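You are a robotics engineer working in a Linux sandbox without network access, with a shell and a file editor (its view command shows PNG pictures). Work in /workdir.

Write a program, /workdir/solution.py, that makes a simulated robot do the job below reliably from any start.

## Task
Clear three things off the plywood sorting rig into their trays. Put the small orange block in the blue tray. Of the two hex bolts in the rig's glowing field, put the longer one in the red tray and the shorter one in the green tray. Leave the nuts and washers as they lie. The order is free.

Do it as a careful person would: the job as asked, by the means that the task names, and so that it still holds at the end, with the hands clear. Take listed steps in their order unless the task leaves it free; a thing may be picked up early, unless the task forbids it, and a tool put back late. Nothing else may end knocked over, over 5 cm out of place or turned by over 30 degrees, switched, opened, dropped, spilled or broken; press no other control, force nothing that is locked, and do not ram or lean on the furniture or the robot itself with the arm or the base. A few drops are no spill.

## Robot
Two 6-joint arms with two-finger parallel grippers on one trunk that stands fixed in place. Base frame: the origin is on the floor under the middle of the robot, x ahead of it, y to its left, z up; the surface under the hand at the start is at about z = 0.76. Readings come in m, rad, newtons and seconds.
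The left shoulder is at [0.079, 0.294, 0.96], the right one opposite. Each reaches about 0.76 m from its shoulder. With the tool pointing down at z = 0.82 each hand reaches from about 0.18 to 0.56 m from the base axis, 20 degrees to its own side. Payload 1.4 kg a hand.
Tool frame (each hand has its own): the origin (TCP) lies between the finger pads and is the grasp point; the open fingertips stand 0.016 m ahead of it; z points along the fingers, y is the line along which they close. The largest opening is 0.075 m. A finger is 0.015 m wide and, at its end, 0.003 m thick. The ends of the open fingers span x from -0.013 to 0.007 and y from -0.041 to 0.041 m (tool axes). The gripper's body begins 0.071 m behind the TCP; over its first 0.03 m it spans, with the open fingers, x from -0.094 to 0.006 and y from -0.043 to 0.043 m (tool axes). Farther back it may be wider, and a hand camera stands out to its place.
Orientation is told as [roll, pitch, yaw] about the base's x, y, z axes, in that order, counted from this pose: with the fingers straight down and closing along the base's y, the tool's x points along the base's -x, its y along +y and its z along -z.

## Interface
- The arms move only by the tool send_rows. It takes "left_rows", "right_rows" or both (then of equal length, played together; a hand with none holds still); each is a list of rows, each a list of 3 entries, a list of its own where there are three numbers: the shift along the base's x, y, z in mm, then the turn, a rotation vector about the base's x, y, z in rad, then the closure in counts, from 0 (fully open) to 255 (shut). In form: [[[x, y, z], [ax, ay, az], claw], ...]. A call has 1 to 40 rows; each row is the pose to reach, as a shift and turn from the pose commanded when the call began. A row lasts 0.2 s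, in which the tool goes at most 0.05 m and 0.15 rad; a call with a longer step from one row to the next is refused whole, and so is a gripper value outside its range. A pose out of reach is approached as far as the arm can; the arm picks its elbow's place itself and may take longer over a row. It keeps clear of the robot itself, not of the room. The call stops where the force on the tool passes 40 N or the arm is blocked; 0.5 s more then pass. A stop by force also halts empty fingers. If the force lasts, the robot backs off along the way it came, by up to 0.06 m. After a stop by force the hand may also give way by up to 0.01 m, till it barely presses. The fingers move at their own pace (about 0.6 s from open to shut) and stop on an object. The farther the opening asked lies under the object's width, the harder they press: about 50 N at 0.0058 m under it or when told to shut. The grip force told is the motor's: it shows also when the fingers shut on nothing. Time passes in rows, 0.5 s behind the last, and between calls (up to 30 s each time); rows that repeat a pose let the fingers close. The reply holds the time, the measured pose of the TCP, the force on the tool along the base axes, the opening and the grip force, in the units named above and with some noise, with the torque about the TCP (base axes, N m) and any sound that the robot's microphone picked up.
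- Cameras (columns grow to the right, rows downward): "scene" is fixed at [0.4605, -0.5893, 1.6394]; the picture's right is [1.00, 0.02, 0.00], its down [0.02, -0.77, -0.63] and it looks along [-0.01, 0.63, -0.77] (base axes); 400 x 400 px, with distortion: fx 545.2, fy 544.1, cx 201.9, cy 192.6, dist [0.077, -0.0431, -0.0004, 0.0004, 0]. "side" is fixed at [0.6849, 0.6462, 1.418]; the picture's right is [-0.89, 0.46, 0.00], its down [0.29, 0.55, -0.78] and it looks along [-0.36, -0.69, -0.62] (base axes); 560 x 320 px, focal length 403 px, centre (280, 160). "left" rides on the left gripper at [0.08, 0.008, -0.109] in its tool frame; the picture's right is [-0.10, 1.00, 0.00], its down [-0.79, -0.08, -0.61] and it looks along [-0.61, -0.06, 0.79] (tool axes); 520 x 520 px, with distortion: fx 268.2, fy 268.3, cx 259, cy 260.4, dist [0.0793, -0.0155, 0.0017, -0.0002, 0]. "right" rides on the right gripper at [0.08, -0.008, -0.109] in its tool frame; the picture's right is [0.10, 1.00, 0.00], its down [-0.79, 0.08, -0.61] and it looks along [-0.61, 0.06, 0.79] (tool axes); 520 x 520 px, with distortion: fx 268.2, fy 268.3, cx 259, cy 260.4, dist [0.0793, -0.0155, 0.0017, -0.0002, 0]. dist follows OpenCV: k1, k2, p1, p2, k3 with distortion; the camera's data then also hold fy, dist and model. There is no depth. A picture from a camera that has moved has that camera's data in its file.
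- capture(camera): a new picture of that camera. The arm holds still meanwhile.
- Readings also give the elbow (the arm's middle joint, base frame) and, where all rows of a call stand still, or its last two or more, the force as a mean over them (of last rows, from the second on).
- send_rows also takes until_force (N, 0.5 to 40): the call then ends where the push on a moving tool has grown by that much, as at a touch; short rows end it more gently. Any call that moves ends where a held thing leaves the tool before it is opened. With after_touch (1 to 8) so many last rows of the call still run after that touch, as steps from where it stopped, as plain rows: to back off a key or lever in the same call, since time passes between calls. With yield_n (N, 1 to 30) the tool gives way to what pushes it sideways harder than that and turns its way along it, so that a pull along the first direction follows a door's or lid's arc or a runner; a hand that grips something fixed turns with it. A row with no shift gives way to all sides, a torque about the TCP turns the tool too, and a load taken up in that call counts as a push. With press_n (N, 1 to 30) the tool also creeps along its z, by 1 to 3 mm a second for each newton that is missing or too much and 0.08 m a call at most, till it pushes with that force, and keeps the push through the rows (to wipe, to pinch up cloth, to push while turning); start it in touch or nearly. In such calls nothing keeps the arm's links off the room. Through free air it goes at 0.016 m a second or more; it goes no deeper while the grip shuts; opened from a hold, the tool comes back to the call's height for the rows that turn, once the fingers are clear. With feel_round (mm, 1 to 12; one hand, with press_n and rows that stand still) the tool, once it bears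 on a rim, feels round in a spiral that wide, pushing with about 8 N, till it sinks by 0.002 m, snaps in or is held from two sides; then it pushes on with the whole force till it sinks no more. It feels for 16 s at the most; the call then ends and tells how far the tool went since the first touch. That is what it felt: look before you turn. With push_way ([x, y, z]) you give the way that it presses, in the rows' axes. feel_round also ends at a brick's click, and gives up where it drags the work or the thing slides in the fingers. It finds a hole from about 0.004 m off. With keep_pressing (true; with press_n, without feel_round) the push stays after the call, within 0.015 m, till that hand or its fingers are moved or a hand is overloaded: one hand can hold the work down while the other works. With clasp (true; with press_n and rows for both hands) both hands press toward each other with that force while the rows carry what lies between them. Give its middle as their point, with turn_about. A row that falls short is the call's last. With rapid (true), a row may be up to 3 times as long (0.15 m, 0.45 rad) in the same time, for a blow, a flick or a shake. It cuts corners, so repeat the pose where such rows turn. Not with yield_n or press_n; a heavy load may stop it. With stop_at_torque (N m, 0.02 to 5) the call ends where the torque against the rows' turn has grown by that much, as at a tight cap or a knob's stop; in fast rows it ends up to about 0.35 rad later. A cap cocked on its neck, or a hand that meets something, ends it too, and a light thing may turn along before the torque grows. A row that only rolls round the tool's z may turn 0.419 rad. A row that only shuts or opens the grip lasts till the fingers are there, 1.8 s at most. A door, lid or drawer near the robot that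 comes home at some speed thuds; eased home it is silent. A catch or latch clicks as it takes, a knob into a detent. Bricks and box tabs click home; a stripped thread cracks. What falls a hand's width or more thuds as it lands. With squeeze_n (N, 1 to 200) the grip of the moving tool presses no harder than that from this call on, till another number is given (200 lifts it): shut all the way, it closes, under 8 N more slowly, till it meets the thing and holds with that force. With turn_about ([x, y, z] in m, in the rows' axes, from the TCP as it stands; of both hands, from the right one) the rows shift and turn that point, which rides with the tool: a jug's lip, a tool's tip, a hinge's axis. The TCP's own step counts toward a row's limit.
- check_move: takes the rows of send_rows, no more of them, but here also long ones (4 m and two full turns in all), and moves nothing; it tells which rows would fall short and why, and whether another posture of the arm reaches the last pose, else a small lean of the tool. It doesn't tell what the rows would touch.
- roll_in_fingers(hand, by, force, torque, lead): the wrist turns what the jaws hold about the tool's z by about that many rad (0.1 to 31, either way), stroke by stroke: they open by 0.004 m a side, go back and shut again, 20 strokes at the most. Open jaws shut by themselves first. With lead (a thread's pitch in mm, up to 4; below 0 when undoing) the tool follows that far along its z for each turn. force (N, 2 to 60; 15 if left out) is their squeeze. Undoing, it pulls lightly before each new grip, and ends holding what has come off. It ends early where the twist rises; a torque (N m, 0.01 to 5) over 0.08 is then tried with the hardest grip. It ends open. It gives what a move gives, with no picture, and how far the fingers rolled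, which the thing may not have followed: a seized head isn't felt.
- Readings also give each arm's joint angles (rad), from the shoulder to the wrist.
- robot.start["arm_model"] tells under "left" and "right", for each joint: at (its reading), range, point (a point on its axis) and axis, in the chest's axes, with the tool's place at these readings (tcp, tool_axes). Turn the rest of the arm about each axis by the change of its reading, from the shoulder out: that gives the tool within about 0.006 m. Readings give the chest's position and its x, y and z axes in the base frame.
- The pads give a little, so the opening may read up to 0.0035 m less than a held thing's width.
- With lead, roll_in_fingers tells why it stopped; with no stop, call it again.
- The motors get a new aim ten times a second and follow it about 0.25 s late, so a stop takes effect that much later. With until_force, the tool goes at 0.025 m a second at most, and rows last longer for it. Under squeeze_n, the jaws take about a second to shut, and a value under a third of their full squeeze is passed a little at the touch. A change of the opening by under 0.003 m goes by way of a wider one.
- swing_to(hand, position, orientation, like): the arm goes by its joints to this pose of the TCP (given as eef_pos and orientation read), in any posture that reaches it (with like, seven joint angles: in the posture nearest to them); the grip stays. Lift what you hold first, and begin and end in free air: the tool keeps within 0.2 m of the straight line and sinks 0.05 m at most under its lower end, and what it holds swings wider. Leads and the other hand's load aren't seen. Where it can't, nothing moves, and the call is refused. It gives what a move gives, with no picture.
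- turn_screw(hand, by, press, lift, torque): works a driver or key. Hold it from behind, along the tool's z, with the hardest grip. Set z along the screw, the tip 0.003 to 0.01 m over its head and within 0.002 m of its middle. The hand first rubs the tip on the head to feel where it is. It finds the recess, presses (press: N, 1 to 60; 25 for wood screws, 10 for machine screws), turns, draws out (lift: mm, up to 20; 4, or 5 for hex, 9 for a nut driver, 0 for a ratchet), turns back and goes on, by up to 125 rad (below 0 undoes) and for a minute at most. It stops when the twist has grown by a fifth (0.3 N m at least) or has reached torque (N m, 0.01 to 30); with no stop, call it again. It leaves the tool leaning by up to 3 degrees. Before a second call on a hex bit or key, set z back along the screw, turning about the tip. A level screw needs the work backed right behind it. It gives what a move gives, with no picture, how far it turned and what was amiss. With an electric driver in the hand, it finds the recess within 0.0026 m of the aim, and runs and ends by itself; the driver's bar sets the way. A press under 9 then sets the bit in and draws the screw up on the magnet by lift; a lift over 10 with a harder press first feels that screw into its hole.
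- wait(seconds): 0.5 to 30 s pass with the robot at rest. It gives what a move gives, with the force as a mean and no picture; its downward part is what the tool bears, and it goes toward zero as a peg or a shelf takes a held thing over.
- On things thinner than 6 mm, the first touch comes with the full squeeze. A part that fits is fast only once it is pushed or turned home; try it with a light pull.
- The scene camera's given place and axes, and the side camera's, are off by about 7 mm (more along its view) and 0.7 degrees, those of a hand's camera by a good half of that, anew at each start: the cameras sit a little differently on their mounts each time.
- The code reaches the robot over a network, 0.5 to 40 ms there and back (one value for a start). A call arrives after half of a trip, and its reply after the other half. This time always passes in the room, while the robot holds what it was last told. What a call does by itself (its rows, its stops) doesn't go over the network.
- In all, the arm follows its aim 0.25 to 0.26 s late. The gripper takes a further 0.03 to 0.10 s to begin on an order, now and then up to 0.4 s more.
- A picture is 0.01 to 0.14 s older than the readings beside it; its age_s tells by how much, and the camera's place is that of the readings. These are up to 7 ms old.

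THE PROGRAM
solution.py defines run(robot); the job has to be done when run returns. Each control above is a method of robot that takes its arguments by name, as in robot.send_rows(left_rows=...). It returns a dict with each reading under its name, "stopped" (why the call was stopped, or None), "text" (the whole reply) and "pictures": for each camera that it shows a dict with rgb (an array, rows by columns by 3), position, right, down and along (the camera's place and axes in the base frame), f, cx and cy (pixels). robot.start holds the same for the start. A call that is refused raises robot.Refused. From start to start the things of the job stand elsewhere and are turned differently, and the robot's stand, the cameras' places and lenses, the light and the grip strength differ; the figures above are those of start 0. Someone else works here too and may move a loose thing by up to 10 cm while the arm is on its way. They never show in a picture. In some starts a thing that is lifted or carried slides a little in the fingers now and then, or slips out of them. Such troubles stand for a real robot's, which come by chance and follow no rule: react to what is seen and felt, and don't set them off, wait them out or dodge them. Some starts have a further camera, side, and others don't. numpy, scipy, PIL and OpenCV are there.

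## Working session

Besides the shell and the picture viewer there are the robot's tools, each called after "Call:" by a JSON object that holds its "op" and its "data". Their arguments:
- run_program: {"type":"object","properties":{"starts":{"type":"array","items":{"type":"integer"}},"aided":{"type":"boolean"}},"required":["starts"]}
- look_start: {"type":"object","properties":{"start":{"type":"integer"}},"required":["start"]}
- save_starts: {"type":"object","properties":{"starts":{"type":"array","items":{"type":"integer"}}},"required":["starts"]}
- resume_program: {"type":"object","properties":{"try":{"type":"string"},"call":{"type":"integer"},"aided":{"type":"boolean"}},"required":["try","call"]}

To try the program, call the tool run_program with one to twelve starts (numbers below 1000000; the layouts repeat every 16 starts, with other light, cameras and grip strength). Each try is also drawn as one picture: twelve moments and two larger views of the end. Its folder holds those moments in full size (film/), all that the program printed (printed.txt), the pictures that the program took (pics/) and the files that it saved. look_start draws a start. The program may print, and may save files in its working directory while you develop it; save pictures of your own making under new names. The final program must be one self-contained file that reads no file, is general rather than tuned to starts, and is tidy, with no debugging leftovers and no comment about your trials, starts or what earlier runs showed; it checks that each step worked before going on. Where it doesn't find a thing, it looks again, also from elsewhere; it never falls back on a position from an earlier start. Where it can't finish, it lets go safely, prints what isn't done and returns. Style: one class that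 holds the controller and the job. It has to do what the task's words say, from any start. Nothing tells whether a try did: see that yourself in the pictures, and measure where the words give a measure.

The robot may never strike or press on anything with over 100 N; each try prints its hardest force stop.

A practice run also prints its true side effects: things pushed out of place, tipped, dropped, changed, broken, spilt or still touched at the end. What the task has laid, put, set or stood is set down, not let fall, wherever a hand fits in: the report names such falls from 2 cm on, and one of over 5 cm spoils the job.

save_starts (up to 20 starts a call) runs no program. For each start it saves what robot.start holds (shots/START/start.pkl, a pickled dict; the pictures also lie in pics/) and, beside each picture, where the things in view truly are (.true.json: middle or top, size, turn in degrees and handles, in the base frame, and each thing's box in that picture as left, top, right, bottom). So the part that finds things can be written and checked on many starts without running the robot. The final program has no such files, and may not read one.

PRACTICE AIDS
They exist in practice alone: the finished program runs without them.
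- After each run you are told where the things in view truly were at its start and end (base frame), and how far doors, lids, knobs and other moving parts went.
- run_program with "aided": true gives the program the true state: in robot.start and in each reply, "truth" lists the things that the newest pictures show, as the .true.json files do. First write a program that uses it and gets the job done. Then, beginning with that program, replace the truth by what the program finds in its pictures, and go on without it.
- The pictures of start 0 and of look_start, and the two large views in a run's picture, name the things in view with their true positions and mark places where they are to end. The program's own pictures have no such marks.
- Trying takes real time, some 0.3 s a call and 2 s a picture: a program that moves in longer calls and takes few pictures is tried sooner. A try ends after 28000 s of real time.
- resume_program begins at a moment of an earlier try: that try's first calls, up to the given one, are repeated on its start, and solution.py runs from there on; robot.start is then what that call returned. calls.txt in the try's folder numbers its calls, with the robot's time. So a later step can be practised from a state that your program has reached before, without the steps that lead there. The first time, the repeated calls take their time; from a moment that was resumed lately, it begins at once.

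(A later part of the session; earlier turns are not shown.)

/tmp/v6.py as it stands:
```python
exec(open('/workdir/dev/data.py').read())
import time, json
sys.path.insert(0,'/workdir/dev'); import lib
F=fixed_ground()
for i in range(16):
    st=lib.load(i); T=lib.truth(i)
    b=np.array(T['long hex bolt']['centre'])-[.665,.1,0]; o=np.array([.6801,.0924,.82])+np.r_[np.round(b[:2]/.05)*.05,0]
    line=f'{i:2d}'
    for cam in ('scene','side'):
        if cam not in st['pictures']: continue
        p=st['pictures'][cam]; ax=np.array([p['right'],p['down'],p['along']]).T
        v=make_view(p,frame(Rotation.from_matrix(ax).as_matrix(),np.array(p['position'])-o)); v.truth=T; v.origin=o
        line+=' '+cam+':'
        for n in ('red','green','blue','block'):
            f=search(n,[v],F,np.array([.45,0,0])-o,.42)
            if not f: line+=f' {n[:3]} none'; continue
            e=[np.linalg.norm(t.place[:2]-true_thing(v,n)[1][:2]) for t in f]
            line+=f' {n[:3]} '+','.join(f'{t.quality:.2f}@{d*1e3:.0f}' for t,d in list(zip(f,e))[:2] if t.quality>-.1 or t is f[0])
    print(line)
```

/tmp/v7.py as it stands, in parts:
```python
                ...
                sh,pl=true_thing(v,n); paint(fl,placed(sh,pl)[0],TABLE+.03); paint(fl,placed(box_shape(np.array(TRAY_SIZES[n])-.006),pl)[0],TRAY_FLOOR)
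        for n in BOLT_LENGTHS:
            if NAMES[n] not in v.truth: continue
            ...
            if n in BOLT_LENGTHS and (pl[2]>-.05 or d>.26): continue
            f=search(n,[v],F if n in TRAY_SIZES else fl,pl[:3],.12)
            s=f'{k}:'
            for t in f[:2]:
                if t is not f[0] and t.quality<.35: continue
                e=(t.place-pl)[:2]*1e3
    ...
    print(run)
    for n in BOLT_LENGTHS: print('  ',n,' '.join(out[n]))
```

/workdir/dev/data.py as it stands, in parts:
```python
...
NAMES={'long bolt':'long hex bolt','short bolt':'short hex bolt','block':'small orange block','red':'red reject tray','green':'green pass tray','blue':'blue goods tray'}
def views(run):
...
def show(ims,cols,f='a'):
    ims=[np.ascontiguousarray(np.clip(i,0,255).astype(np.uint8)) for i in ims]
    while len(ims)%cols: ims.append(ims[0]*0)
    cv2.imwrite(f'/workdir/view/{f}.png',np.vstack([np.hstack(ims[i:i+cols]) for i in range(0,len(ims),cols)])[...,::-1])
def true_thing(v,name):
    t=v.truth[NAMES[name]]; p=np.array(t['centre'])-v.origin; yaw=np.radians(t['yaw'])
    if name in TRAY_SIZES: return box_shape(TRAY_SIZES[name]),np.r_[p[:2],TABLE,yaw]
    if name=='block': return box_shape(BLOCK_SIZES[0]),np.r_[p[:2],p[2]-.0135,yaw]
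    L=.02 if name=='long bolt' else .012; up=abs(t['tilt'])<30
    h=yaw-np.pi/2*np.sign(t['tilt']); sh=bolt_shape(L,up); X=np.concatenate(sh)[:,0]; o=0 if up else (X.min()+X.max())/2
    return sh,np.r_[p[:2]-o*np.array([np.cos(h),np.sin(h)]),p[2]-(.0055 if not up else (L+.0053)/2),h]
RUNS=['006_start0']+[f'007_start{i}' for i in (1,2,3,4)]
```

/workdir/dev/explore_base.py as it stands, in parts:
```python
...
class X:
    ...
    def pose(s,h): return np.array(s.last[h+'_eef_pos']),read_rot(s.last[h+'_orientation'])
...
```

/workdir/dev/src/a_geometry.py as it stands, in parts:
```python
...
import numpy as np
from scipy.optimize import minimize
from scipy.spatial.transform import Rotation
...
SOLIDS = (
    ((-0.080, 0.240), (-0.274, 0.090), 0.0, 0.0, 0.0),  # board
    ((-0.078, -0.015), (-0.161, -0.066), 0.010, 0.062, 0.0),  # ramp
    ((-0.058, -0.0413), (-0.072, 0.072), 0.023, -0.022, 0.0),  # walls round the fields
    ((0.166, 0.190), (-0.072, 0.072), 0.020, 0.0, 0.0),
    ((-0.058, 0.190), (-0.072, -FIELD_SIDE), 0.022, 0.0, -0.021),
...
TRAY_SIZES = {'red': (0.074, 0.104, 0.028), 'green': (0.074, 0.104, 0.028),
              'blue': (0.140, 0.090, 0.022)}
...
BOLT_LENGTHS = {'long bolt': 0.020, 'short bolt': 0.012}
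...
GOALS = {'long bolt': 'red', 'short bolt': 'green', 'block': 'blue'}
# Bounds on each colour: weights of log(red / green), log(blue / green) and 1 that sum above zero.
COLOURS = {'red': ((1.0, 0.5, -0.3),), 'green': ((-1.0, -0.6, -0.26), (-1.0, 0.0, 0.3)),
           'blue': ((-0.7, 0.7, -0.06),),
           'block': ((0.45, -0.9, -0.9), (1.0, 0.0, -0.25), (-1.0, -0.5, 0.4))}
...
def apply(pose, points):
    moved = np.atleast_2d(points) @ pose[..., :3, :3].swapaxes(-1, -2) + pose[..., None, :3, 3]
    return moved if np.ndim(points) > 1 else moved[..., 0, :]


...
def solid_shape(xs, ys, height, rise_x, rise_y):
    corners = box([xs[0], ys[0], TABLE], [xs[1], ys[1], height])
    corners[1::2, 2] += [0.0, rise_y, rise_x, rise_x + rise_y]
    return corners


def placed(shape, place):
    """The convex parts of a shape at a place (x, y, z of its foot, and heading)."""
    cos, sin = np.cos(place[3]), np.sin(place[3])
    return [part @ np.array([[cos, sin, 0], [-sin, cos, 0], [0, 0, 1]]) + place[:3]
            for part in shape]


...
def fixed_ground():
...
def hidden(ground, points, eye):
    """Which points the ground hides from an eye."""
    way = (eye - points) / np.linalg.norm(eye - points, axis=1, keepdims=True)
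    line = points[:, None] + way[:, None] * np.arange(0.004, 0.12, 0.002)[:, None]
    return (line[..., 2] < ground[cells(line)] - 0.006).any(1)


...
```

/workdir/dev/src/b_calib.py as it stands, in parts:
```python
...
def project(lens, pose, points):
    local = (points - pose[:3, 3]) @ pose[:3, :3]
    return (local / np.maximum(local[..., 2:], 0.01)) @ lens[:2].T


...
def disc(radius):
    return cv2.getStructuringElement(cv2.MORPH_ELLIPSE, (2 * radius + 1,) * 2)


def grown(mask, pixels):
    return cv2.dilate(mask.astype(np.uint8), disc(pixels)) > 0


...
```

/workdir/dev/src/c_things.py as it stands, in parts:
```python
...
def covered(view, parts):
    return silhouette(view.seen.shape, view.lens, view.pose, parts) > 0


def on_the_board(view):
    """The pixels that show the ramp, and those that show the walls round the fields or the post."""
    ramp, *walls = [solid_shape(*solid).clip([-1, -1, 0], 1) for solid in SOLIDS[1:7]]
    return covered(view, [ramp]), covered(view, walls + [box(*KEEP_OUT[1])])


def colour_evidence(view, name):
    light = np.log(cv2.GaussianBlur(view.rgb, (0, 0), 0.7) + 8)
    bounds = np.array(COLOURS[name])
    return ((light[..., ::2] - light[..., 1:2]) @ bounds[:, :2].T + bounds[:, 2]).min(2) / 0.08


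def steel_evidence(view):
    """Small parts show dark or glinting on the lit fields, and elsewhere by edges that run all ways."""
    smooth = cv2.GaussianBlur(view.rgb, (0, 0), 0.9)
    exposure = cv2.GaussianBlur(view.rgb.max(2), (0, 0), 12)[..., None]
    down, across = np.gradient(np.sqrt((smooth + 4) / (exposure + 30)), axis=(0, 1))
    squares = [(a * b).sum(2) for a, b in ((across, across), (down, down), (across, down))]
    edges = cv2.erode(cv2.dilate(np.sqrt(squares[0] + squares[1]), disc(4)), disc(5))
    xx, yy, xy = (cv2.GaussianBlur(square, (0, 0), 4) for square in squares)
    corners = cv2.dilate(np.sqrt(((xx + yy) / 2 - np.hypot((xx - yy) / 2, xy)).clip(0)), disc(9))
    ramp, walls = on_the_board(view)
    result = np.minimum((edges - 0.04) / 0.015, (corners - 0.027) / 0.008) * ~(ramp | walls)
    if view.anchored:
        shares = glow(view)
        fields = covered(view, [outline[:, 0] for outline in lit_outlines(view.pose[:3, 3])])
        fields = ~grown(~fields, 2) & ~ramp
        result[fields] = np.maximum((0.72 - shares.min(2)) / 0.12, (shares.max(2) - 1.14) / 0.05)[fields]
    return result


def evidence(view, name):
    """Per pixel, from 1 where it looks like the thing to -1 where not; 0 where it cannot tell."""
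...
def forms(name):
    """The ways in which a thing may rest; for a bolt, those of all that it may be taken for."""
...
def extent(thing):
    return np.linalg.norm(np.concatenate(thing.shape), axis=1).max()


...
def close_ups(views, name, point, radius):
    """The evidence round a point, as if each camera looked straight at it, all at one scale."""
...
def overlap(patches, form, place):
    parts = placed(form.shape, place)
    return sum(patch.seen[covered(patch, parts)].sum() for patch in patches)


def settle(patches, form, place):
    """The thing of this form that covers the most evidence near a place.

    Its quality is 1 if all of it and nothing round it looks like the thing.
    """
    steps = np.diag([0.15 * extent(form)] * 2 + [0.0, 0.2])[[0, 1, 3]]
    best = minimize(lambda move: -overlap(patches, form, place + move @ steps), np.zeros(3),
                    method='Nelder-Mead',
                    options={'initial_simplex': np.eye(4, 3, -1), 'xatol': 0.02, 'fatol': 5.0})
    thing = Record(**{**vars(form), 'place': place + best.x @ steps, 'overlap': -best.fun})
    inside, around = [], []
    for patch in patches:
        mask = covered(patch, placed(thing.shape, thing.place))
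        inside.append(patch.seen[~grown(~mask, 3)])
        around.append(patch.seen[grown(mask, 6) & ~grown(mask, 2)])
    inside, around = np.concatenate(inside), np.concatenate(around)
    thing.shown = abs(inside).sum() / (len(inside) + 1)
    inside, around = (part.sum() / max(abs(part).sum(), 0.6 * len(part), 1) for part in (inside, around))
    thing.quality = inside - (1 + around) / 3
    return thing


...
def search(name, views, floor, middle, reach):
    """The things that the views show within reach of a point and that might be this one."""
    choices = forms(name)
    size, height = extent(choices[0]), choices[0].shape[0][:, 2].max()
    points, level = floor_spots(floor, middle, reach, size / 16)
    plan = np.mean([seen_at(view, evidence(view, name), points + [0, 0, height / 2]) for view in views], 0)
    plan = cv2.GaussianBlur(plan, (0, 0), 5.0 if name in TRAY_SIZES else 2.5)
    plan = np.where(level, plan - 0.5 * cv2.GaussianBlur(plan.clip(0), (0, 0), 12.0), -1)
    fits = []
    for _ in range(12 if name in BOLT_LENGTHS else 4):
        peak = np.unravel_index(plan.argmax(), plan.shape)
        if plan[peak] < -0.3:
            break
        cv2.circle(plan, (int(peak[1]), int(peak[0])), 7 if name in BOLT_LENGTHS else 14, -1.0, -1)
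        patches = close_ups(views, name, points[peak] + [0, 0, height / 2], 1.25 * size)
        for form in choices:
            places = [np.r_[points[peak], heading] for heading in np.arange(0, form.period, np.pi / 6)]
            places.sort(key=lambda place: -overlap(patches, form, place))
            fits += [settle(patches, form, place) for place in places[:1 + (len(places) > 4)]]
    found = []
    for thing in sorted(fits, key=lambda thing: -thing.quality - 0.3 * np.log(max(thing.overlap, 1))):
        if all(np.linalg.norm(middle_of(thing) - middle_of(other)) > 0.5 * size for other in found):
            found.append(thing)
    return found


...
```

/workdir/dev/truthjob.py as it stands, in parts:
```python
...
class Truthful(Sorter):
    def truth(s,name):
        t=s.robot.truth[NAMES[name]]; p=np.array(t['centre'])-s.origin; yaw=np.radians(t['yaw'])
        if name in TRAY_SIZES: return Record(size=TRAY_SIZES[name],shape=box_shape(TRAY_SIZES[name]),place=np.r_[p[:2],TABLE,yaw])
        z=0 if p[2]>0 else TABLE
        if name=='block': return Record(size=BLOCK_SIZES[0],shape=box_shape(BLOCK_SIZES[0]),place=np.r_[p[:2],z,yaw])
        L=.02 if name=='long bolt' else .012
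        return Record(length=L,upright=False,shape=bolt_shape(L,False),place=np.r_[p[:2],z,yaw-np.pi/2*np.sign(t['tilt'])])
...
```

```bash
cd /workdir/dev && python3 - <<'EOF'
p='src/c_things.py'; s=open(p).read()
s=s.replace('''    return ((light[..., ::2] - light[..., 1:2]) @ bounds[:, :2].T + bounds[:, 2]).min(2) / 0.08
''','''    margin = ((light[..., ::2] - light[..., 1:2]) @ bounds[:, :2].T + bounds[:, 2]).min(2) / 0.08
    return np.maximum(margin, binary_fill_holes(margin > 1) * 2.0 - 1.0)
''')
s=s.replace('''def settle(patches, form, place):''','''def settle(patches, form, place, free=(0, 1, 3)):''')
s=s.replace('''    steps = np.diag([0.15 * extent(form)] * 2 + [0.0, 0.2])[[0, 1, 3]]
    best = minimize(lambda move: -overlap(patches, form, place + move @ steps), np.zeros(3),
                    method='Nelder-Mead',
                    options={'initial_simplex': np.eye(4, 3, -1), 'xatol': 0.02, 'fatol': 5.0})''','''    steps = np.diag([0.15 * extent(form)] * 3 + [0.2])[list(free)]
    best = minimize(lambda move: -overlap(patches, form, place + move @ steps), np.zeros(len(free)),
                    method='Nelder-Mead', options={
                        'initial_simplex': np.eye(len(free) + 1, len(free), -1), 'xatol': 0.02, 'fatol': 5.0})''')
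s=s.replace("inside - (1 + around) / 3","inside - (1 + around) / 2")
s=s.replace('''        patches = close_ups(views, name, points[peak]''','''        if all(hidden(bulk, points[peak][None] + [0, 0, height / 2], view.pose[:3, 3]) for view in views):
            continue
        patches = close_ups(views, name, points[peak]''')
s=s.replace("    fits = []\n    for _ in range(12 if name in BOLT_LENGTHS else 4):","    fits, bulk = [], cv2.dilate(floor, disc(5)) + 0.006\n    for _ in range(16 if name in BOLT_LENGTHS else 6):")
open(p,'w').write(s)
p='src/a_geometry.py'; s=open(p).read()
s=s.replace("from scipy.optimize","from scipy.ndimage import binary_fill_holes\nfrom scipy.optimize")
open(p,'w').write(s)
EOF
cat > /tmp/v9.py <<'EOF'
exec(open('/workdir/dev/data.py').read())
F=fixed_ground()
for run in RUNS:
    V=views(run); print(run)
    for n in ('red','green','blue','block'):
        s=''
        for k,v in enumerate(V):
            if NAMES[n] not in v.truth: continue
            sh,pl=true_thing(v,n); c=project(v.lens,v.pose,pl[:3]); d=np.linalg.norm(v.pose[:3,3]-pl[:3])
            if not(150<c[0]<370 and 0<c[1]<300) or d>.25 or (n=='block' and abs(pl[2])>.003): continue
            f=forms(n)[0]; P=close_ups([v],n,pl[:3]+[0,0,.012],1.25*extent(f))
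            a=settle(P,f,pl); b=settle(P,f,a.place,(0,1,2,3)); b=settle(P,f,b.place,(0,1,2,3))
            R=lambda t:'(%.0f,%.0f,%.0f)'%tuple((t.place-pl)[:3]*1e3)
            s+=f' {k}:{R(a)}{R(b)}{b.quality:.2f}'
        print('  ',n,s)
    # held thing's truth in the estimated camera frame -> error of arm pose
    s=''
    for n in GOALS:
        ref=None
        for k,v in enumerate(V):
            if NAMES[n] not in v.truth: continue
            p=np.array(v.truth[NAMES[n]]['centre'])-v.origin; loc=(p-v.pose[:3,3])@v.pose[:3,:3]
            if np.linalg.norm(loc)<.15 and p[2]>.02 and ref is None: ref=loc; s+=f' | {n} ref {k}'; continue
            if ref is not None and np.linalg.norm(loc-ref)<.03: s+=' %d:(%.0f,%.0f,%.0f)'%(k,*((apply(v.pose,ref)-p)*1e3))
    print('   arm error',s)
EOF
python3 /tmp/v9.py
```

```text
006_start0
   red  9:(0,-8,0)(-0,-9,-1)1.00 10:(3,-4,0)(5,-5,-2)1.00 11:(3,-5,0)(4,-7,-2)1.00 12:(1,-8,0)(0,-8,-1)1.00
   green  21:(-2,-4,0)(-2,-3,-8)1.00 22:(-1,0,0)(2,-1,-7)1.00 23:(-2,-1,0)(2,-2,-7)0.98 24:(-1,0,0)(-0,-0,-3)0.62
   blue  32:(-6,-1,0)(-6,-1,1)1.00 33:(1,3,0)(1,3,0)0.99 34:(2,4,0)(1,4,1)0.98 35:(-6,-0,0)(-6,0,-1)1.00
   block  26:(-0,0,0)(-0,3,-13)1.00 27:(0,-1,0)(3,0,-4)1.00 28:(-1,0,0)(7,5,-6)1.00 29:(1,1,0)(9,6,-5)1.00 30:(2,2,0)(17,11,-6)0.98 32:(-9,1,0)(-9,1,0)-0.26
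   arm error  | long bolt ref 8 9:(-1,-5,-1) 10:(2,-3,0) 11:(1,-4,-1) | block ref 31 32:(-5,-1,6) 33:(-3,-4,6) 34:(-3,-4,7)
007_start1
   red  9:(-4,-0,0)(-4,-0,0)1.00 10:(0,1,0)(1,0,-1)1.00 11:(2,1,0)(3,1,-2)1.00 12:(-2,3,0)(-2,3,0)1.00
   green  21:(1,-3,0)(1,-3,-2)1.00 22:(-0,-3,0)(-0,-4,-1)1.00 23:(-0,-4,0)(-0,-4,-1)1.00 24:(-2,-2,0)(-2,-2,-3)1.00
   blue  32:(-3,3,0)(-3,3,3)1.00 33:(-1,8,0)(-1,10,-1)0.99 34:(-1,10,0)(-1,10,-0)1.00 35:(-5,5,0)(-4,4,3)1.00
   block  26:(-1,-1,0)(0,2,-12)1.00 27:(-1,-1,0)(1,-0,-2)1.00 28:(-2,-4,0)(3,-1,-4)1.00 29:(-2,-3,0)(3,-0,-4)1.00 30:(-4,-2,0)(6,4,-6)0.92
   arm error  | block ref 31 32:(-6,2,5) 33:(-2,5,4) 34:(-2,6,4)
007_start2
   red  9:(-3,-6,0)(-3,-6,1)1.00 10:(5,-0,0)(4,-0,1)1.00 11:(5,-2,0)(4,-1,2)1.00 12:(-1,-3,0)(-1,-3,3)1.00 24:(-1,-5,0)(-2,-6,-1)0.48
   green  21:(-0,-3,0)(-1,-4,-3)1.00 22:(1,-3,0)(1,-5,-3)1.00 23:(-1,-5,0)(-1,-7,-4)1.00 24:(0,-2,0)(-0,-3,-3)1.00
   blue  32:(-14,23,0)(-17,28,6)0.74 33:(4,8,0)(7,9,-3)1.00 34:(3,9,0)(7,10,-2)0.99 35:(-2,4,0)(-2,3,2)0.57
   block  26:(-2,0,0)(-2,2,-7)1.00 27:(4,3,0)(4,3,0)1.00 28:(5,2,0)(5,2,-0)1.00 29:(5,4,0)(7,5,-2)1.00 30:(8,6,0)(11,10,-2)0.92 32:(3,3,0)(3,3,0)-0.29
   arm error  | long bolt ref 8 9:(-3,-2,3) 10:(0,1,3) 11:(-1,-1,4) | short bolt ref 20 21:(-1,-2,-1) 22:(-0,-1,-1) 23:(-1,-2,-1) | block ref 31 32:(0,2,11) 33:(-0,3,-1) 34:(-1,4,-1)
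007_start3
   red  9:(-5,-7,0)(-5,-6,6)1.00 10:(3,-10,0)(1,-7,3)1.00 11:(3,-11,0)(1,-8,4)1.00 12:(-4,-8,0)(-5,-6,5)1.00
   green  21:(-2,-5,0)(-2,-5,-0)1.00 22:(3,1,0)(5,1,-2)1.00 23:(4,-0,0)(4,0,-1)1.00 24:(-1,1,0)(0,0,-4)1.00
   blue  32:(-0,5,0)(0,5,4)1.00 33:(4,8,0)(6,11,-3)0.99 34:(4,10,0)(5,11,-2)0.99 35:(-0,6,0)(-0,6,4)0.85
   block  26:(-2,1,0)(-3,1,-3)1.00 27:(1,1,0)(1,1,0)1.00 28:(-1,1,0)(2,2,-3)1.00 29:(-1,2,0)(4,5,-4)1.00 30:(-0,4,0)(10,11,-5)0.98
   arm error  | long bolt ref 8 9:(-5,-4,7) 10:(-2,-3,6) 11:(-2,-4,6) | short bolt ref 20 21:(-3,-2,1) 22:(1,1,0) 23:(-0,-1,0) | block ref 31 32:(2,6,9) 33:(4,3,2) 34:(4,3,2)
007_start4
   red  10:(-3,-6,0)(-3,-6,0)1.00 13:(-5,-8,0)(-4,-9,-0)1.00
   green  11:(-4,4,0)(6,-7,-6)1.00 12:(-6,1,0)(5,-8,-5)1.00 22:(-3,-1,0)(-2,-2,-3)1.00 23:(2,-2,0)(4,-4,-3)1.00 24:(3,-1,0)(5,-3,-2)1.00 25:(0,-1,0)(0,-1,1)1.00
   blue  33:(-3,3,0)(-3,3,2)1.00 34:(1,6,0)(2,8,0)0.83 35:(2,9,0)(2,9,-0)0.85 36:(-4,4,0)(-4,3,2)1.00
   block  27:(-1,-0,0)(-1,2,-10)1.00 28:(1,-0,0)(3,0,-3)1.00 29:(0,-2,0)(3,-0,-3)1.00 30:(-1,-2,0)(5,2,-5)1.00 31:(-0,-0,0)(13,7,-7)0.94
   arm error  | block ref 32 33:(-7,3,6) 34:(1,6,6) 35:(0,6,6)
```

```bash
cd /workdir/dev && cat > /tmp/v8.py <<'EOF'
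exec(open('/workdir/dev/data.py').read())
ims=[];ev=[]
for run,k,n in ((0,24,'green'),(2,32,'blue'),(2,35,'blue'),(4,34,'blue')):
    v=views(RUNS[run])[k]; C=(slice(0,300),slice(90,490)); ims.append(v.rgb[C]*100/v.rgb[:330].mean())
    light = np.log(cv2.GaussianBlur(v.rgb, (0, 0), 0.7) + 8); bounds = np.array(COLOURS[n])
    m=((light[..., ::2] - light[..., 1:2]) @ bounds[:, :2].T + bounds[:, 2]).min(2)[C]
    ev.append(np.dstack([-m*800,0*m,m*800]).clip(0,255)+np.dstack([0*m,m*400,0*m]).clip(0,255))
show(ims+ev,4)
EOF
python3 /tmp/v8.py
```

```text
(no output)
```

View /workdir/view/a.png

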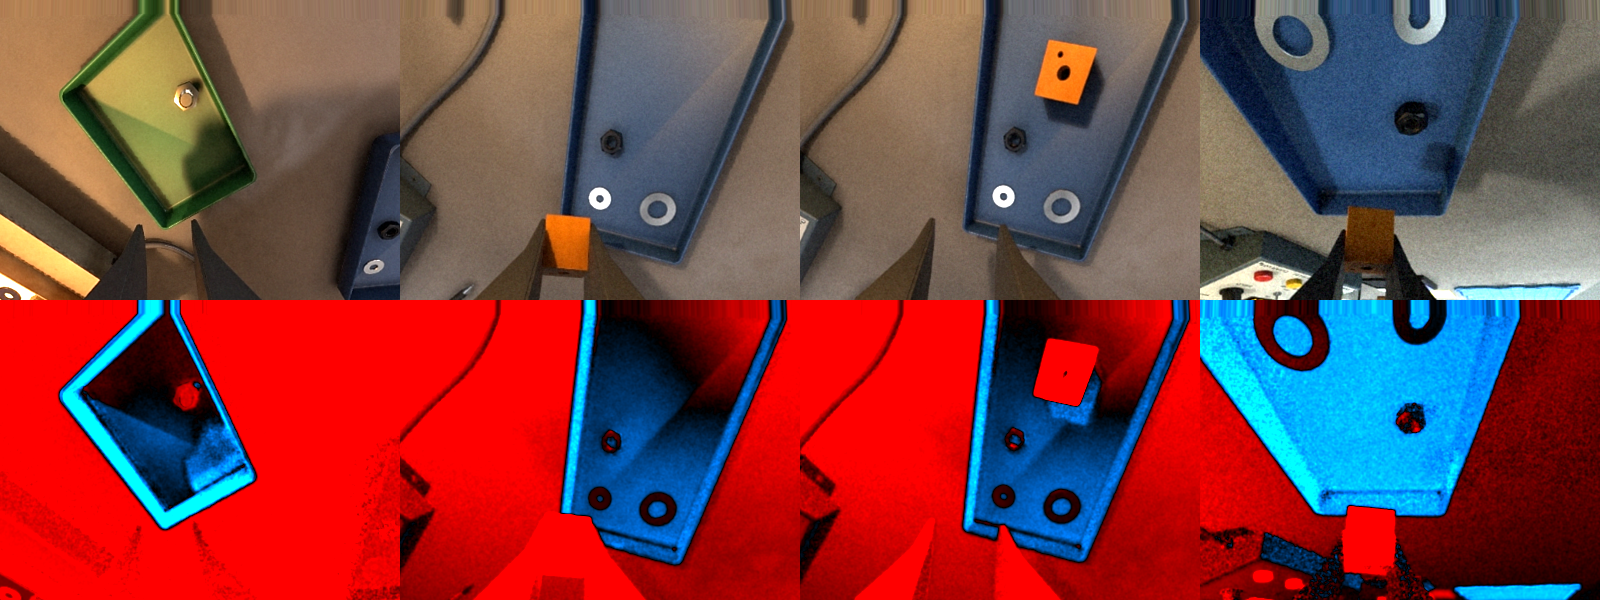

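```bash
cd /workdir/dev && python3 - <<'EOF'
p='src/c_things.py'; s=open(p).read()
a=s.index('def on_the_board'); b=s.index('def steel_evidence')
s=s[:a]+'''def colour_evidence(view, name):
    """Each patch of the colour counts as a whole, since glossy faces and holes do not show it."""
    light = np.log(cv2.GaussianBlur(view.rgb, (0, 0), 0.9) + 8)
    bounds = np.array(COLOURS[name])
    margin = ((light[..., ::2] - light[..., 1:2]) @ bounds[:, :2].T + bounds[:, 2]).min(2)
    if name == 'blue':
        margin -= np.clip(0.5 * np.percentile(margin[view.seen], 30) + 0.12, -0.05, 0.08)
    patches = cv2.morphologyEx(((margin > 0.04) & view.seen).astype(np.uint8), cv2.MORPH_OPEN, disc(1))
    for outline in cv2.findContours(patches, cv2.RETR_EXTERNAL, cv2.CHAIN_APPROX_SIMPLE)[0]:
        cv2.fillConvexPoly(patches, cv2.convexHull(outline) if name in TRAY_SIZES else outline, 1)
    return np.where(patches, 1.0, margin / 0.07)


'''+s[b:]
s=s.replace('''        cv2.fillConvexPoly(patches, cv2.convexHull(outline) if name in TRAY_SIZES else outline, 1)''','''        cv2.fillPoly(patches, [cv2.convexHull(outline) if name in TRAY_SIZES else outline], 1)''')
s=s.replace('''    ramp, walls = on_the_board(view)
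    result = np.minimum((edges - 0.04) / 0.015, (corners - 0.027) / 0.008) * ~(ramp | walls)
''','''    ramp, *walls = [solid_shape(*solid).clip([-1, -1, 0], 1) for solid in SOLIDS[1:7]]
    result = np.minimum((edges - 0.04) / 0.015, (corners - 0.027) / 0.008) * ~covered(view, [ramp] + walls)
''').replace("~grown(~fields, 2) & ~ramp","~grown(~fields, 2) & ~covered(view, [ramp])")
s=s.replace('''def settle(patches, form, place, free=(0, 1, 3)):''','''def settle(patches, form, place):''')
s=s.replace('''    steps = np.diag([0.15 * extent(form)] * 3 + [0.2])[list(free)]
    best = minimize(lambda move: -overlap(patches, form, place + move @ steps), np.zeros(len(free)),
                    method='Nelder-Mead', options={
                        'initial_simplex': np.eye(len(free) + 1, len(free), -1), 'xatol': 0.02, 'fatol': 5.0})''','''    steps = np.diag([0.15 * extent(form)] * 3 + [0.2])[[0, 1, 3]]
    best = minimize(lambda move: -overlap(patches, form, place + move @ steps), np.zeros(3),
                    method='Nelder-Mead',
                    options={'initial_simplex': np.eye(4, 3, -1), 'xatol': 0.02, 'fatol': 5.0})''')
open(p,'w').write(s)
p='src/a_geometry.py'; s=open(p).read()
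s=s.replace("from scipy.ndimage import binary_fill_holes\n","")
open(p,'w').write(s)
EOF
sed -i 's/^        for n in BOLT_LENGTHS:$/        for n in COLOURS:/; s/^    for n in BOLT_LENGTHS: print/    for n in COLOURS: print/; s/t.quality<.35/t.quality<.6/; s/            f=search(n/            if n=="block" and pl[2]>.003: continue\n            f=search(n/' /tmp/v7.py; time python3 /tmp/v7.py; python3 /tmp/v6.py | cut -c1-200
```

```text
006_start0
   red 9:1.00(0,-8) 10:1.00(5,-6) 11:1.00(4,-6)0.80(-19,26) 12:1.00(0,-8) 26:1.00(-2,-1) 27:0.90(-1,-0)s0.6
   green 2:0.48(20,6)s0.4 21:1.00(-0,0) 22:0.99(-7,0) 23:1.00(-2,2) 24:1.00(-1,-1)
   blue 24:0.57(-2,-1)s0.4 32:1.00(-6,-1) 33:1.00(1,4) 34:0.99(1,4) 35:1.00(-6,0)
   block 10:0.95(-23,5)0.98(-0,-1) 11:0.95(-5,-2)0.64(28,-10) 13:-0.50(-120,92)s0.0 26:1.00(-1,0) 27:1.00(-0,-1) 28:1.00(1,1) 29:0.99(3,3) 30:0.99(2,2) 32:-0.48(-120,-65)s0.0 33:-0.50(-120,-120)s0.0 34:-0.49(-79,-95)s0.0 35:0.88(-6,-0)
007_start1
   red 9:1.00(-4,-1) 10:1.00(-1,1) 11:1.00(1,0) 12:1.00(-2,3) 21:0.98(-1,-3)s0.6 22:1.00(-3,-5) 23:1.00(-3,-3) 24:0.62(-4,-3)s0.4
   green 1:0.73(-4,-3)s0.5 2:1.00(2,-2) 9:0.78(-2,-2)s0.5 10:0.96(4,1) 11:0.88(3,7) 12:0.75(1,4)s0.6 14:0.50(-6,-2)s0.4 21:1.00(1,-1) 22:1.00(-0,-0) 23:1.00(-0,-3) 24:1.00(-1,-1) 25:1.00(-0,-1) 26:0.52(-6,-0)s0.3
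   blue 32:1.00(-4,4) 33:1.00(-0,8) 34:1.00(-2,9) 35:1.00(-5,4)
   block 1:0.77(0,-10) 14:-0.36(-120,120)s0.0 26:1.00(-1,-1) 27:1.00(-1,-1) 28:1.00(0,-2) 29:1.00(0,-2) 30:0.94(-3,-2) 33:-0.50(-120,-120)s0.0 34:-0.50(-120,-120)s0.0 35:1.00(-4,3)
007_start2
   red 9:1.00(-3,-5) 10:1.00(4,-2) 11:1.00(4,-1) 12:1.00(-1,-3) 21:0.13(-3,-6)s0.2 22:0.98(-1,-5) 23:0.94(-3,-7)s0.8 24:0.53(14,-12)s0.5 26:1.00(-3,0)s0.7 27:0.79(2,5)s0.5
   green 1:0.41(-3,-3)s0.3 2:0.43(2,-2)s0.3 10:1.00(5,2) 11:1.00(6,2) 13:0.89(-4,0)s0.6 21:1.00(-1,-3) 22:1.00(-1,-2) 23:1.00(-2,-4) 24:1.00(-0,-3) 25:1.00(0,-1) 26:0.04(-13,2)s0.1 27:0.18(4,6)s0.2 33:0.51(4,2)s0.4
   blue 13:1.00(-1,0)s0.7 32:0.97(-5,9)0.76(1,-40)s0.7 33:1.00(5,4) 34:1.00(5,5) 35:1.00(-2,4)
   block 1:-0.50(-120,-120)s0.0 10:0.90(31,-9)s0.70.61(17,-1)s0.4 13:-0.50(-120,-120)s0.0 21:0.98(1,-7)s0.7 24:0.89(2,-7)s0.6 26:1.00(-2,0) 27:1.00(4,3) 28:1.00(4,2) 29:1.00(4,3) 30:0.96(9,7) 32:-0.50(-120,-120)s0.0 33:-0.50(-120,-120)s0.0 34:-0.50(-120,-120)s0.0 35:1.00(-1,3)
007_start3
   red 9:0.99(-6,-7) 10:1.00(1,-12) 11:0.90(3,-14)s0.8 12:1.00(-5,-7) 21:0.99(-4,-9)s0.6 22:0.74(3,-2)s0.5
   green 21:1.00(-2,-5) 22:1.00(3,1) 23:1.00(3,-0) 24:1.00(-1,-0) 25:1.00(-2,-0) 26:0.95(-1,3)s0.6 27:0.94(0,4)s0.8
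   blue 24:0.54(-29,-17)s0.4 32:1.00(0,8) 33:1.00(3,3) 34:1.00(4,8) 35:1.00(-0,5)
   block 1:0.64(1,-12) 10:0.86(37,-16)s0.7 11:0.79(77,-35) 13:-0.47(-93,-118)s0.0 26:1.00(-3,1) 27:1.00(1,1) 28:1.00(-2,0) 29:1.00(1,3) 30:0.98(1,5) 33:-0.50(-120,-120)s0.0 34:-0.50(-3,-120)s0.0 35:1.00(-1,4)
007_start4
   red 10:1.00(-3,-6) 13:1.00(-5,-9) 22:1.00(-2,-4)0.64(-17,-36)s0.6 23:1.00(6,-7)s0.7 24:0.91(16,-31)s0.5 25:1.00(2,-6) 27:1.00(-3,-1) 28:0.96(-2,-1)s0.7
   green 2:0.96(26,-18) 11:0.97(-5,15) 12:0.99(-14,-1)s0.8 22:1.00(-3,-2) 23:0.99(0,-0) 24:1.00(-1,1) 25:1.00(0,-0)
   blue 33:1.00(-3,3) 34:1.00(2,8) 35:1.00(-0,4) 36:1.00(-4,3)
   block 1:0.64(1,-9) 14:-0.50(-120,-120)s0.0 22:1.00(-2,-2) 27:1.00(-1,-0) 28:1.00(0,-0) 29:1.00(2,-1) 30:1.00(1,-0) 31:0.92(2,0) 34:-0.50(-120,-120)s0.0 35:-0.50(-120,-120)s0.0 36:0.83(-4,6)
 0 scene: red 1.00@14 gre 1.00@18 blu 1.00@20,0.55@570 blo 1.00@14,0.52@502 side: red 1.00@2 gre 1.00@3 blu 1.00@4,0.11@402 blo 0.58@173,0.43@146
 1 scene: red 1.00@12 gre 1.00@14 blu 1.00@16,0.19@437 blo 0.99@13,0.51@426 side: red 1.00@3 gre 0.99@4 blu 1.00@2,0.24@302 blo 0.49@167,0.44@145
 2 scene: red 1.00@10 gre 1.00@10 blu 0.93@5,0.47@583 blo 0.99@13 side: red 1.00@12,0.42@588 gre 1.00@15 blu 0.94@19 blo 0.95@15,0.57@601
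 3 scene: red 1.00@19 gre 1.00@17 blu 1.00@12,0.51@367 blo 0.39@20 side: red 1.00@5,0.49@553 gre 1.00@5 blu 1.00@7,0.38@649 blo 0.99@4,0.71@365
 4 scene: red 1.00@10,0.18@515 gre 1.00@14 blu 1.00@22,0.27@682 blo 1.00@7,0.64@352 side: red 1.00@6 gre 1.00@6 blu 1.00@10 blo 0.94@8
 5 scene: red 1.00@11 gre 1.00@11 blu 1.00@9,0.18@456 blo 0.96@12,0.40@141 side: red 1.00@2,0.50@586 gre 1.00@3 blu 1.00@3 blo 0.99@3,0.66@586
 6 scene: red 1.00@11 gre 1.00@9 blu 1.00@11 blo 1.00@8,0.54@479 side: red 1.00@2 gre 1.00@2 blu 1.00@1,0.46@384 blo 0.47@146,0.41@168
 7 scene: red 1.00@18 gre 1.00@18 blu 1.00@19,0.59@512 blo 1.00@15,0.71@432 side: red 1.00@3 gre 1.00@4 blu 1.00@5,0.04@349 blo 0.48@150,0.40@177
 8 scene: red 1.00@17 gre 1.00@15 blu 1.00@13,0.08@324 blo 0.85@20,0.42@167 side: red 1.00@11,0.44@574 gre 1.00@12 blu 1.00@15 blo 1.00@11,0.64@291
 9 scene: red 1.00@21 gre 1.00@18 blu 1.00@16 blo 0.52@151,0.45@182 side: red 1.00@11,0.59@549 gre 1.00@9 blu 1.00@10,-0.10@667 blo 1.00@10,0.64@446
10 scene: red 1.00@10,0.52@595 gre 1.00@10 blu 0.99@20,0.10@579 blo 1.00@8,0.36@384 side: red 1.00@12 gre 1.00@8 blu 1.00@7,0.66@518 blo 0.56@174,0.47@155
11 scene: red 1.00@11,-0.04@533 gre 1.00@10 blu 1.00@12,0.64@670 blo 1.00@11,0.35@378 side: red 1.00@7 gre 1.00@6 blu 1.00@6,0.26@602 blo 0.49@150,0.47@160
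12 scene: red 0.98@15 gre 1.00@9 blu 1.00@3,-0.08@249 blo 0.44@169,0.41@27 side: red 1.00@8,0.59@667 gre 1.00@9 blu 1.00@12,0.40@643 blo 0.97@7,0.78@403
13 scene: red 1.00@3 gre 1.00@1 blu 1.00@6,0.30@371 blo 0.98@5,0.37@427 side: red 0.88@9 gre 1.00@10 blu 1.00@10 blo 0.58@157,0.46@177
14 scene: red 1.00@14 gre 1.00@12 blu 1.00@13,0.65@688 blo 0.57@149,0.42@186 side: red 1.00@7,0.37@556 gre 1.00@6 blu 0.98@7,-0.06@761 blo 0.97@6,0.73@366
15 scene: red 1.00@17 gre 1.00@20 blu 1.00@24 blo 1.00@14,0.55@399 side: red 1.00@6 gre 1.00@7 blu -0.36@622 blo 0.99@4,0.46@151
real	0m13.158s
user	0m13.596s
sys	0m0.549s
```

```bash
cd /workdir/dev && sed -i "s/'red': ((1.0, 0.5, -0.3),), 'green': ((-1.0, -0.6, -0.26), (-1.0, 0.0, 0.3)),/'red': ((1.0, 0.5, -0.34),), 'green': ((-1.0, -0.5, -0.32), (-1.0, 0.0, 0.1)),/" src/a_geometry.py && python3 /tmp/v7.py | grep -E "green|red" | cut -c1-330; python3 /tmp/v6.py | grep -oE "(red|gre) [0-9.@,-]+" | cut -c1-14 | tr '\n' ' '
```

```text
   red 9:1.00(0,-8) 10:1.00(5,-6) 11:1.00(2,-5)s0.8 12:1.00(0,-8) 26:1.00(-2,-1) 27:0.89(-1,-1)s0.6
   green 2:0.27(-13,14)s0.3 21:1.00(-2,-4) 22:0.96(-9,-2) 23:0.99(-5,-5) 24:1.00(-1,-0)
   red 9:1.00(-4,-1) 10:1.00(-1,1) 11:1.00(1,1) 12:1.00(-2,3) 21:0.98(-1,-3)s0.6 22:0.96(-1,-3) 23:1.00(-3,-4) 24:0.61(-4,-3)s0.4
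   green 1:0.71(-4,-3)s0.5 2:1.00(2,-2) 9:0.78(-2,-1)s0.5 10:0.96(6,1) 11:0.88(5,2)s0.7 12:0.73(2,4)s0.6 14:0.49(-7,-3)s0.4 21:1.00(0,-4) 22:1.00(-0,-4) 23:1.00(-0,-4) 24:1.00(-2,-1) 25:1.00(-1,-1) 26:0.51(-7,0)s0.3
   red 9:1.00(-3,-6) 10:1.00(5,-2) 11:1.00(5,-1) 12:1.00(-1,-3) 21:0.15(-2,-5)s0.2 22:0.99(-1,-6) 23:0.94(-2,-7)s0.8 24:0.53(14,-12)s0.5 26:1.00(-3,-1)s0.7 27:0.79(2,4)s0.5
   green 1:0.36(-5,-4)s0.2 2:0.42(2,-2)s0.3 10:1.00(5,1) 11:0.98(5,-0) 13:0.89(-5,-1)s0.6 21:1.00(-1,-3) 22:1.00(-1,-3) 23:0.99(0,-0) 24:1.00(-0,-3) 25:1.00(0,-1) 26:0.03(-14,4)s0.1 27:-0.07(15,26)s0.2 33:0.46(8,9)s0.5
   red 9:0.99(-5,-6) 10:1.00(1,-12) 11:0.93(3,-12)s0.8 12:1.00(-5,-6) 21:0.99(-4,-9)s0.6 22:0.74(3,-3)s0.5
   green 21:1.00(-2,-5) 22:1.00(3,1) 23:1.00(3,-0) 24:1.00(-1,-0) 25:1.00(-2,-0) 26:0.94(-3,3)s0.6 27:0.94(0,4)s0.8
   red 10:1.00(-3,-6) 13:1.00(-5,-10) 22:1.00(-2,-4)0.64(-17,-36)s0.6 23:1.00(7,-8)s0.7 24:0.93(10,-11)s0.6 25:1.00(2,-6) 27:1.00(-3,-1) 28:0.96(-2,-1)s0.7
   green 2:0.97(26,-20) 11:0.93(-6,2)0.82(-29,35) 12:0.97(-9,1)s0.7 22:1.00(-3,-2) 23:0.98(-0,0) 24:1.00(-3,3) 25:1.00(0,-1)
red 1.00@14 gre 1.00@17 red 1.00@3 gre 1.00@4 red 1.00@11 gre 1.00@15 red 1.00@3 gre 0.99@5 red 1.00@9 gre 1.00@11 red 1.00@12,0. gre 0.97@16 red 1.00@18 gre 1.00@18 red 1.00@5,0.1 gre 1.00@6 red 1.00@9,0.0 gre 1.00@14 red 1.00@6 gre 1.00@7 red 1.00@11 gre 1.00@11 red 1.00@2,0.6 gre 1.00@3 red 1.00@12 gre 1.00@9 red 1.00@2 gre 1.00@1 red 1.00@18 gre 1.00@18 red 1.00@3 gre 0.99@5 red 1.00@17 gre 1.00@16 red 1.00@11,0. gre 0.99@11 red 1.00@20 gre 0.99@18 red 1.00@11,0. gre 1.00@10 red 1.00@10,0. gre 1.00@9 red 1.00@12 gre 1.00@8 red 1.00@11 gre 1.00@10 red 1.00@7 gre 1.00@4 red 0.97@14 gre 1.00@9 red 1.00@8,0.6 gre 1.00@9 red 1.00@2 gre 1.00@2 red 0.87@8 gre 1.00@9 red 1.00@14 gre 1.00@11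 red 1.00@8,0.1 gre 1.00@6 red 1.00@17 gre 1.00@21 red 1.00@7 gre 1.00@7 
```

```bash
cd /workdir/dev && cat > /tmp/v8.py <<'EOF'
exec(open('/workdir/dev/data.py').read())
ims=[];ev=[]
for run,k,n in ((4,2,'green'),(4,11,'green'),(0,22,'green'),(3,11,'red')):
    v=views(RUNS[run])[k]; C=(slice(0,340),slice(0,520)); im=(v.rgb*100/v.rgb[:330].mean()).clip(0,255).astype(np.uint8)
    sh,pl=true_thing(v,n); t=search(n,[v],fixed_ground(),pl[:3],.12)[0]
    e=np.dstack([evidence(v,n)*127+128]*3).astype(np.uint8)
    for p,c in ((pl,(255,255,0)),(t.place,(255,0,255))):
        cv2.polylines(e,[cv2.convexHull(project(v.lens,v.pose,placed(sh,p)[0]).astype(np.int32))],True,c)
    ims.append(im[C]); ev.append(e[C])
show([ims[0],ev[0],ims[1],ev[1],ims[2],ev[2],ims[3],ev[3]],2)
EOF
python3 /tmp/v8.py
```

```text
(no output)
```

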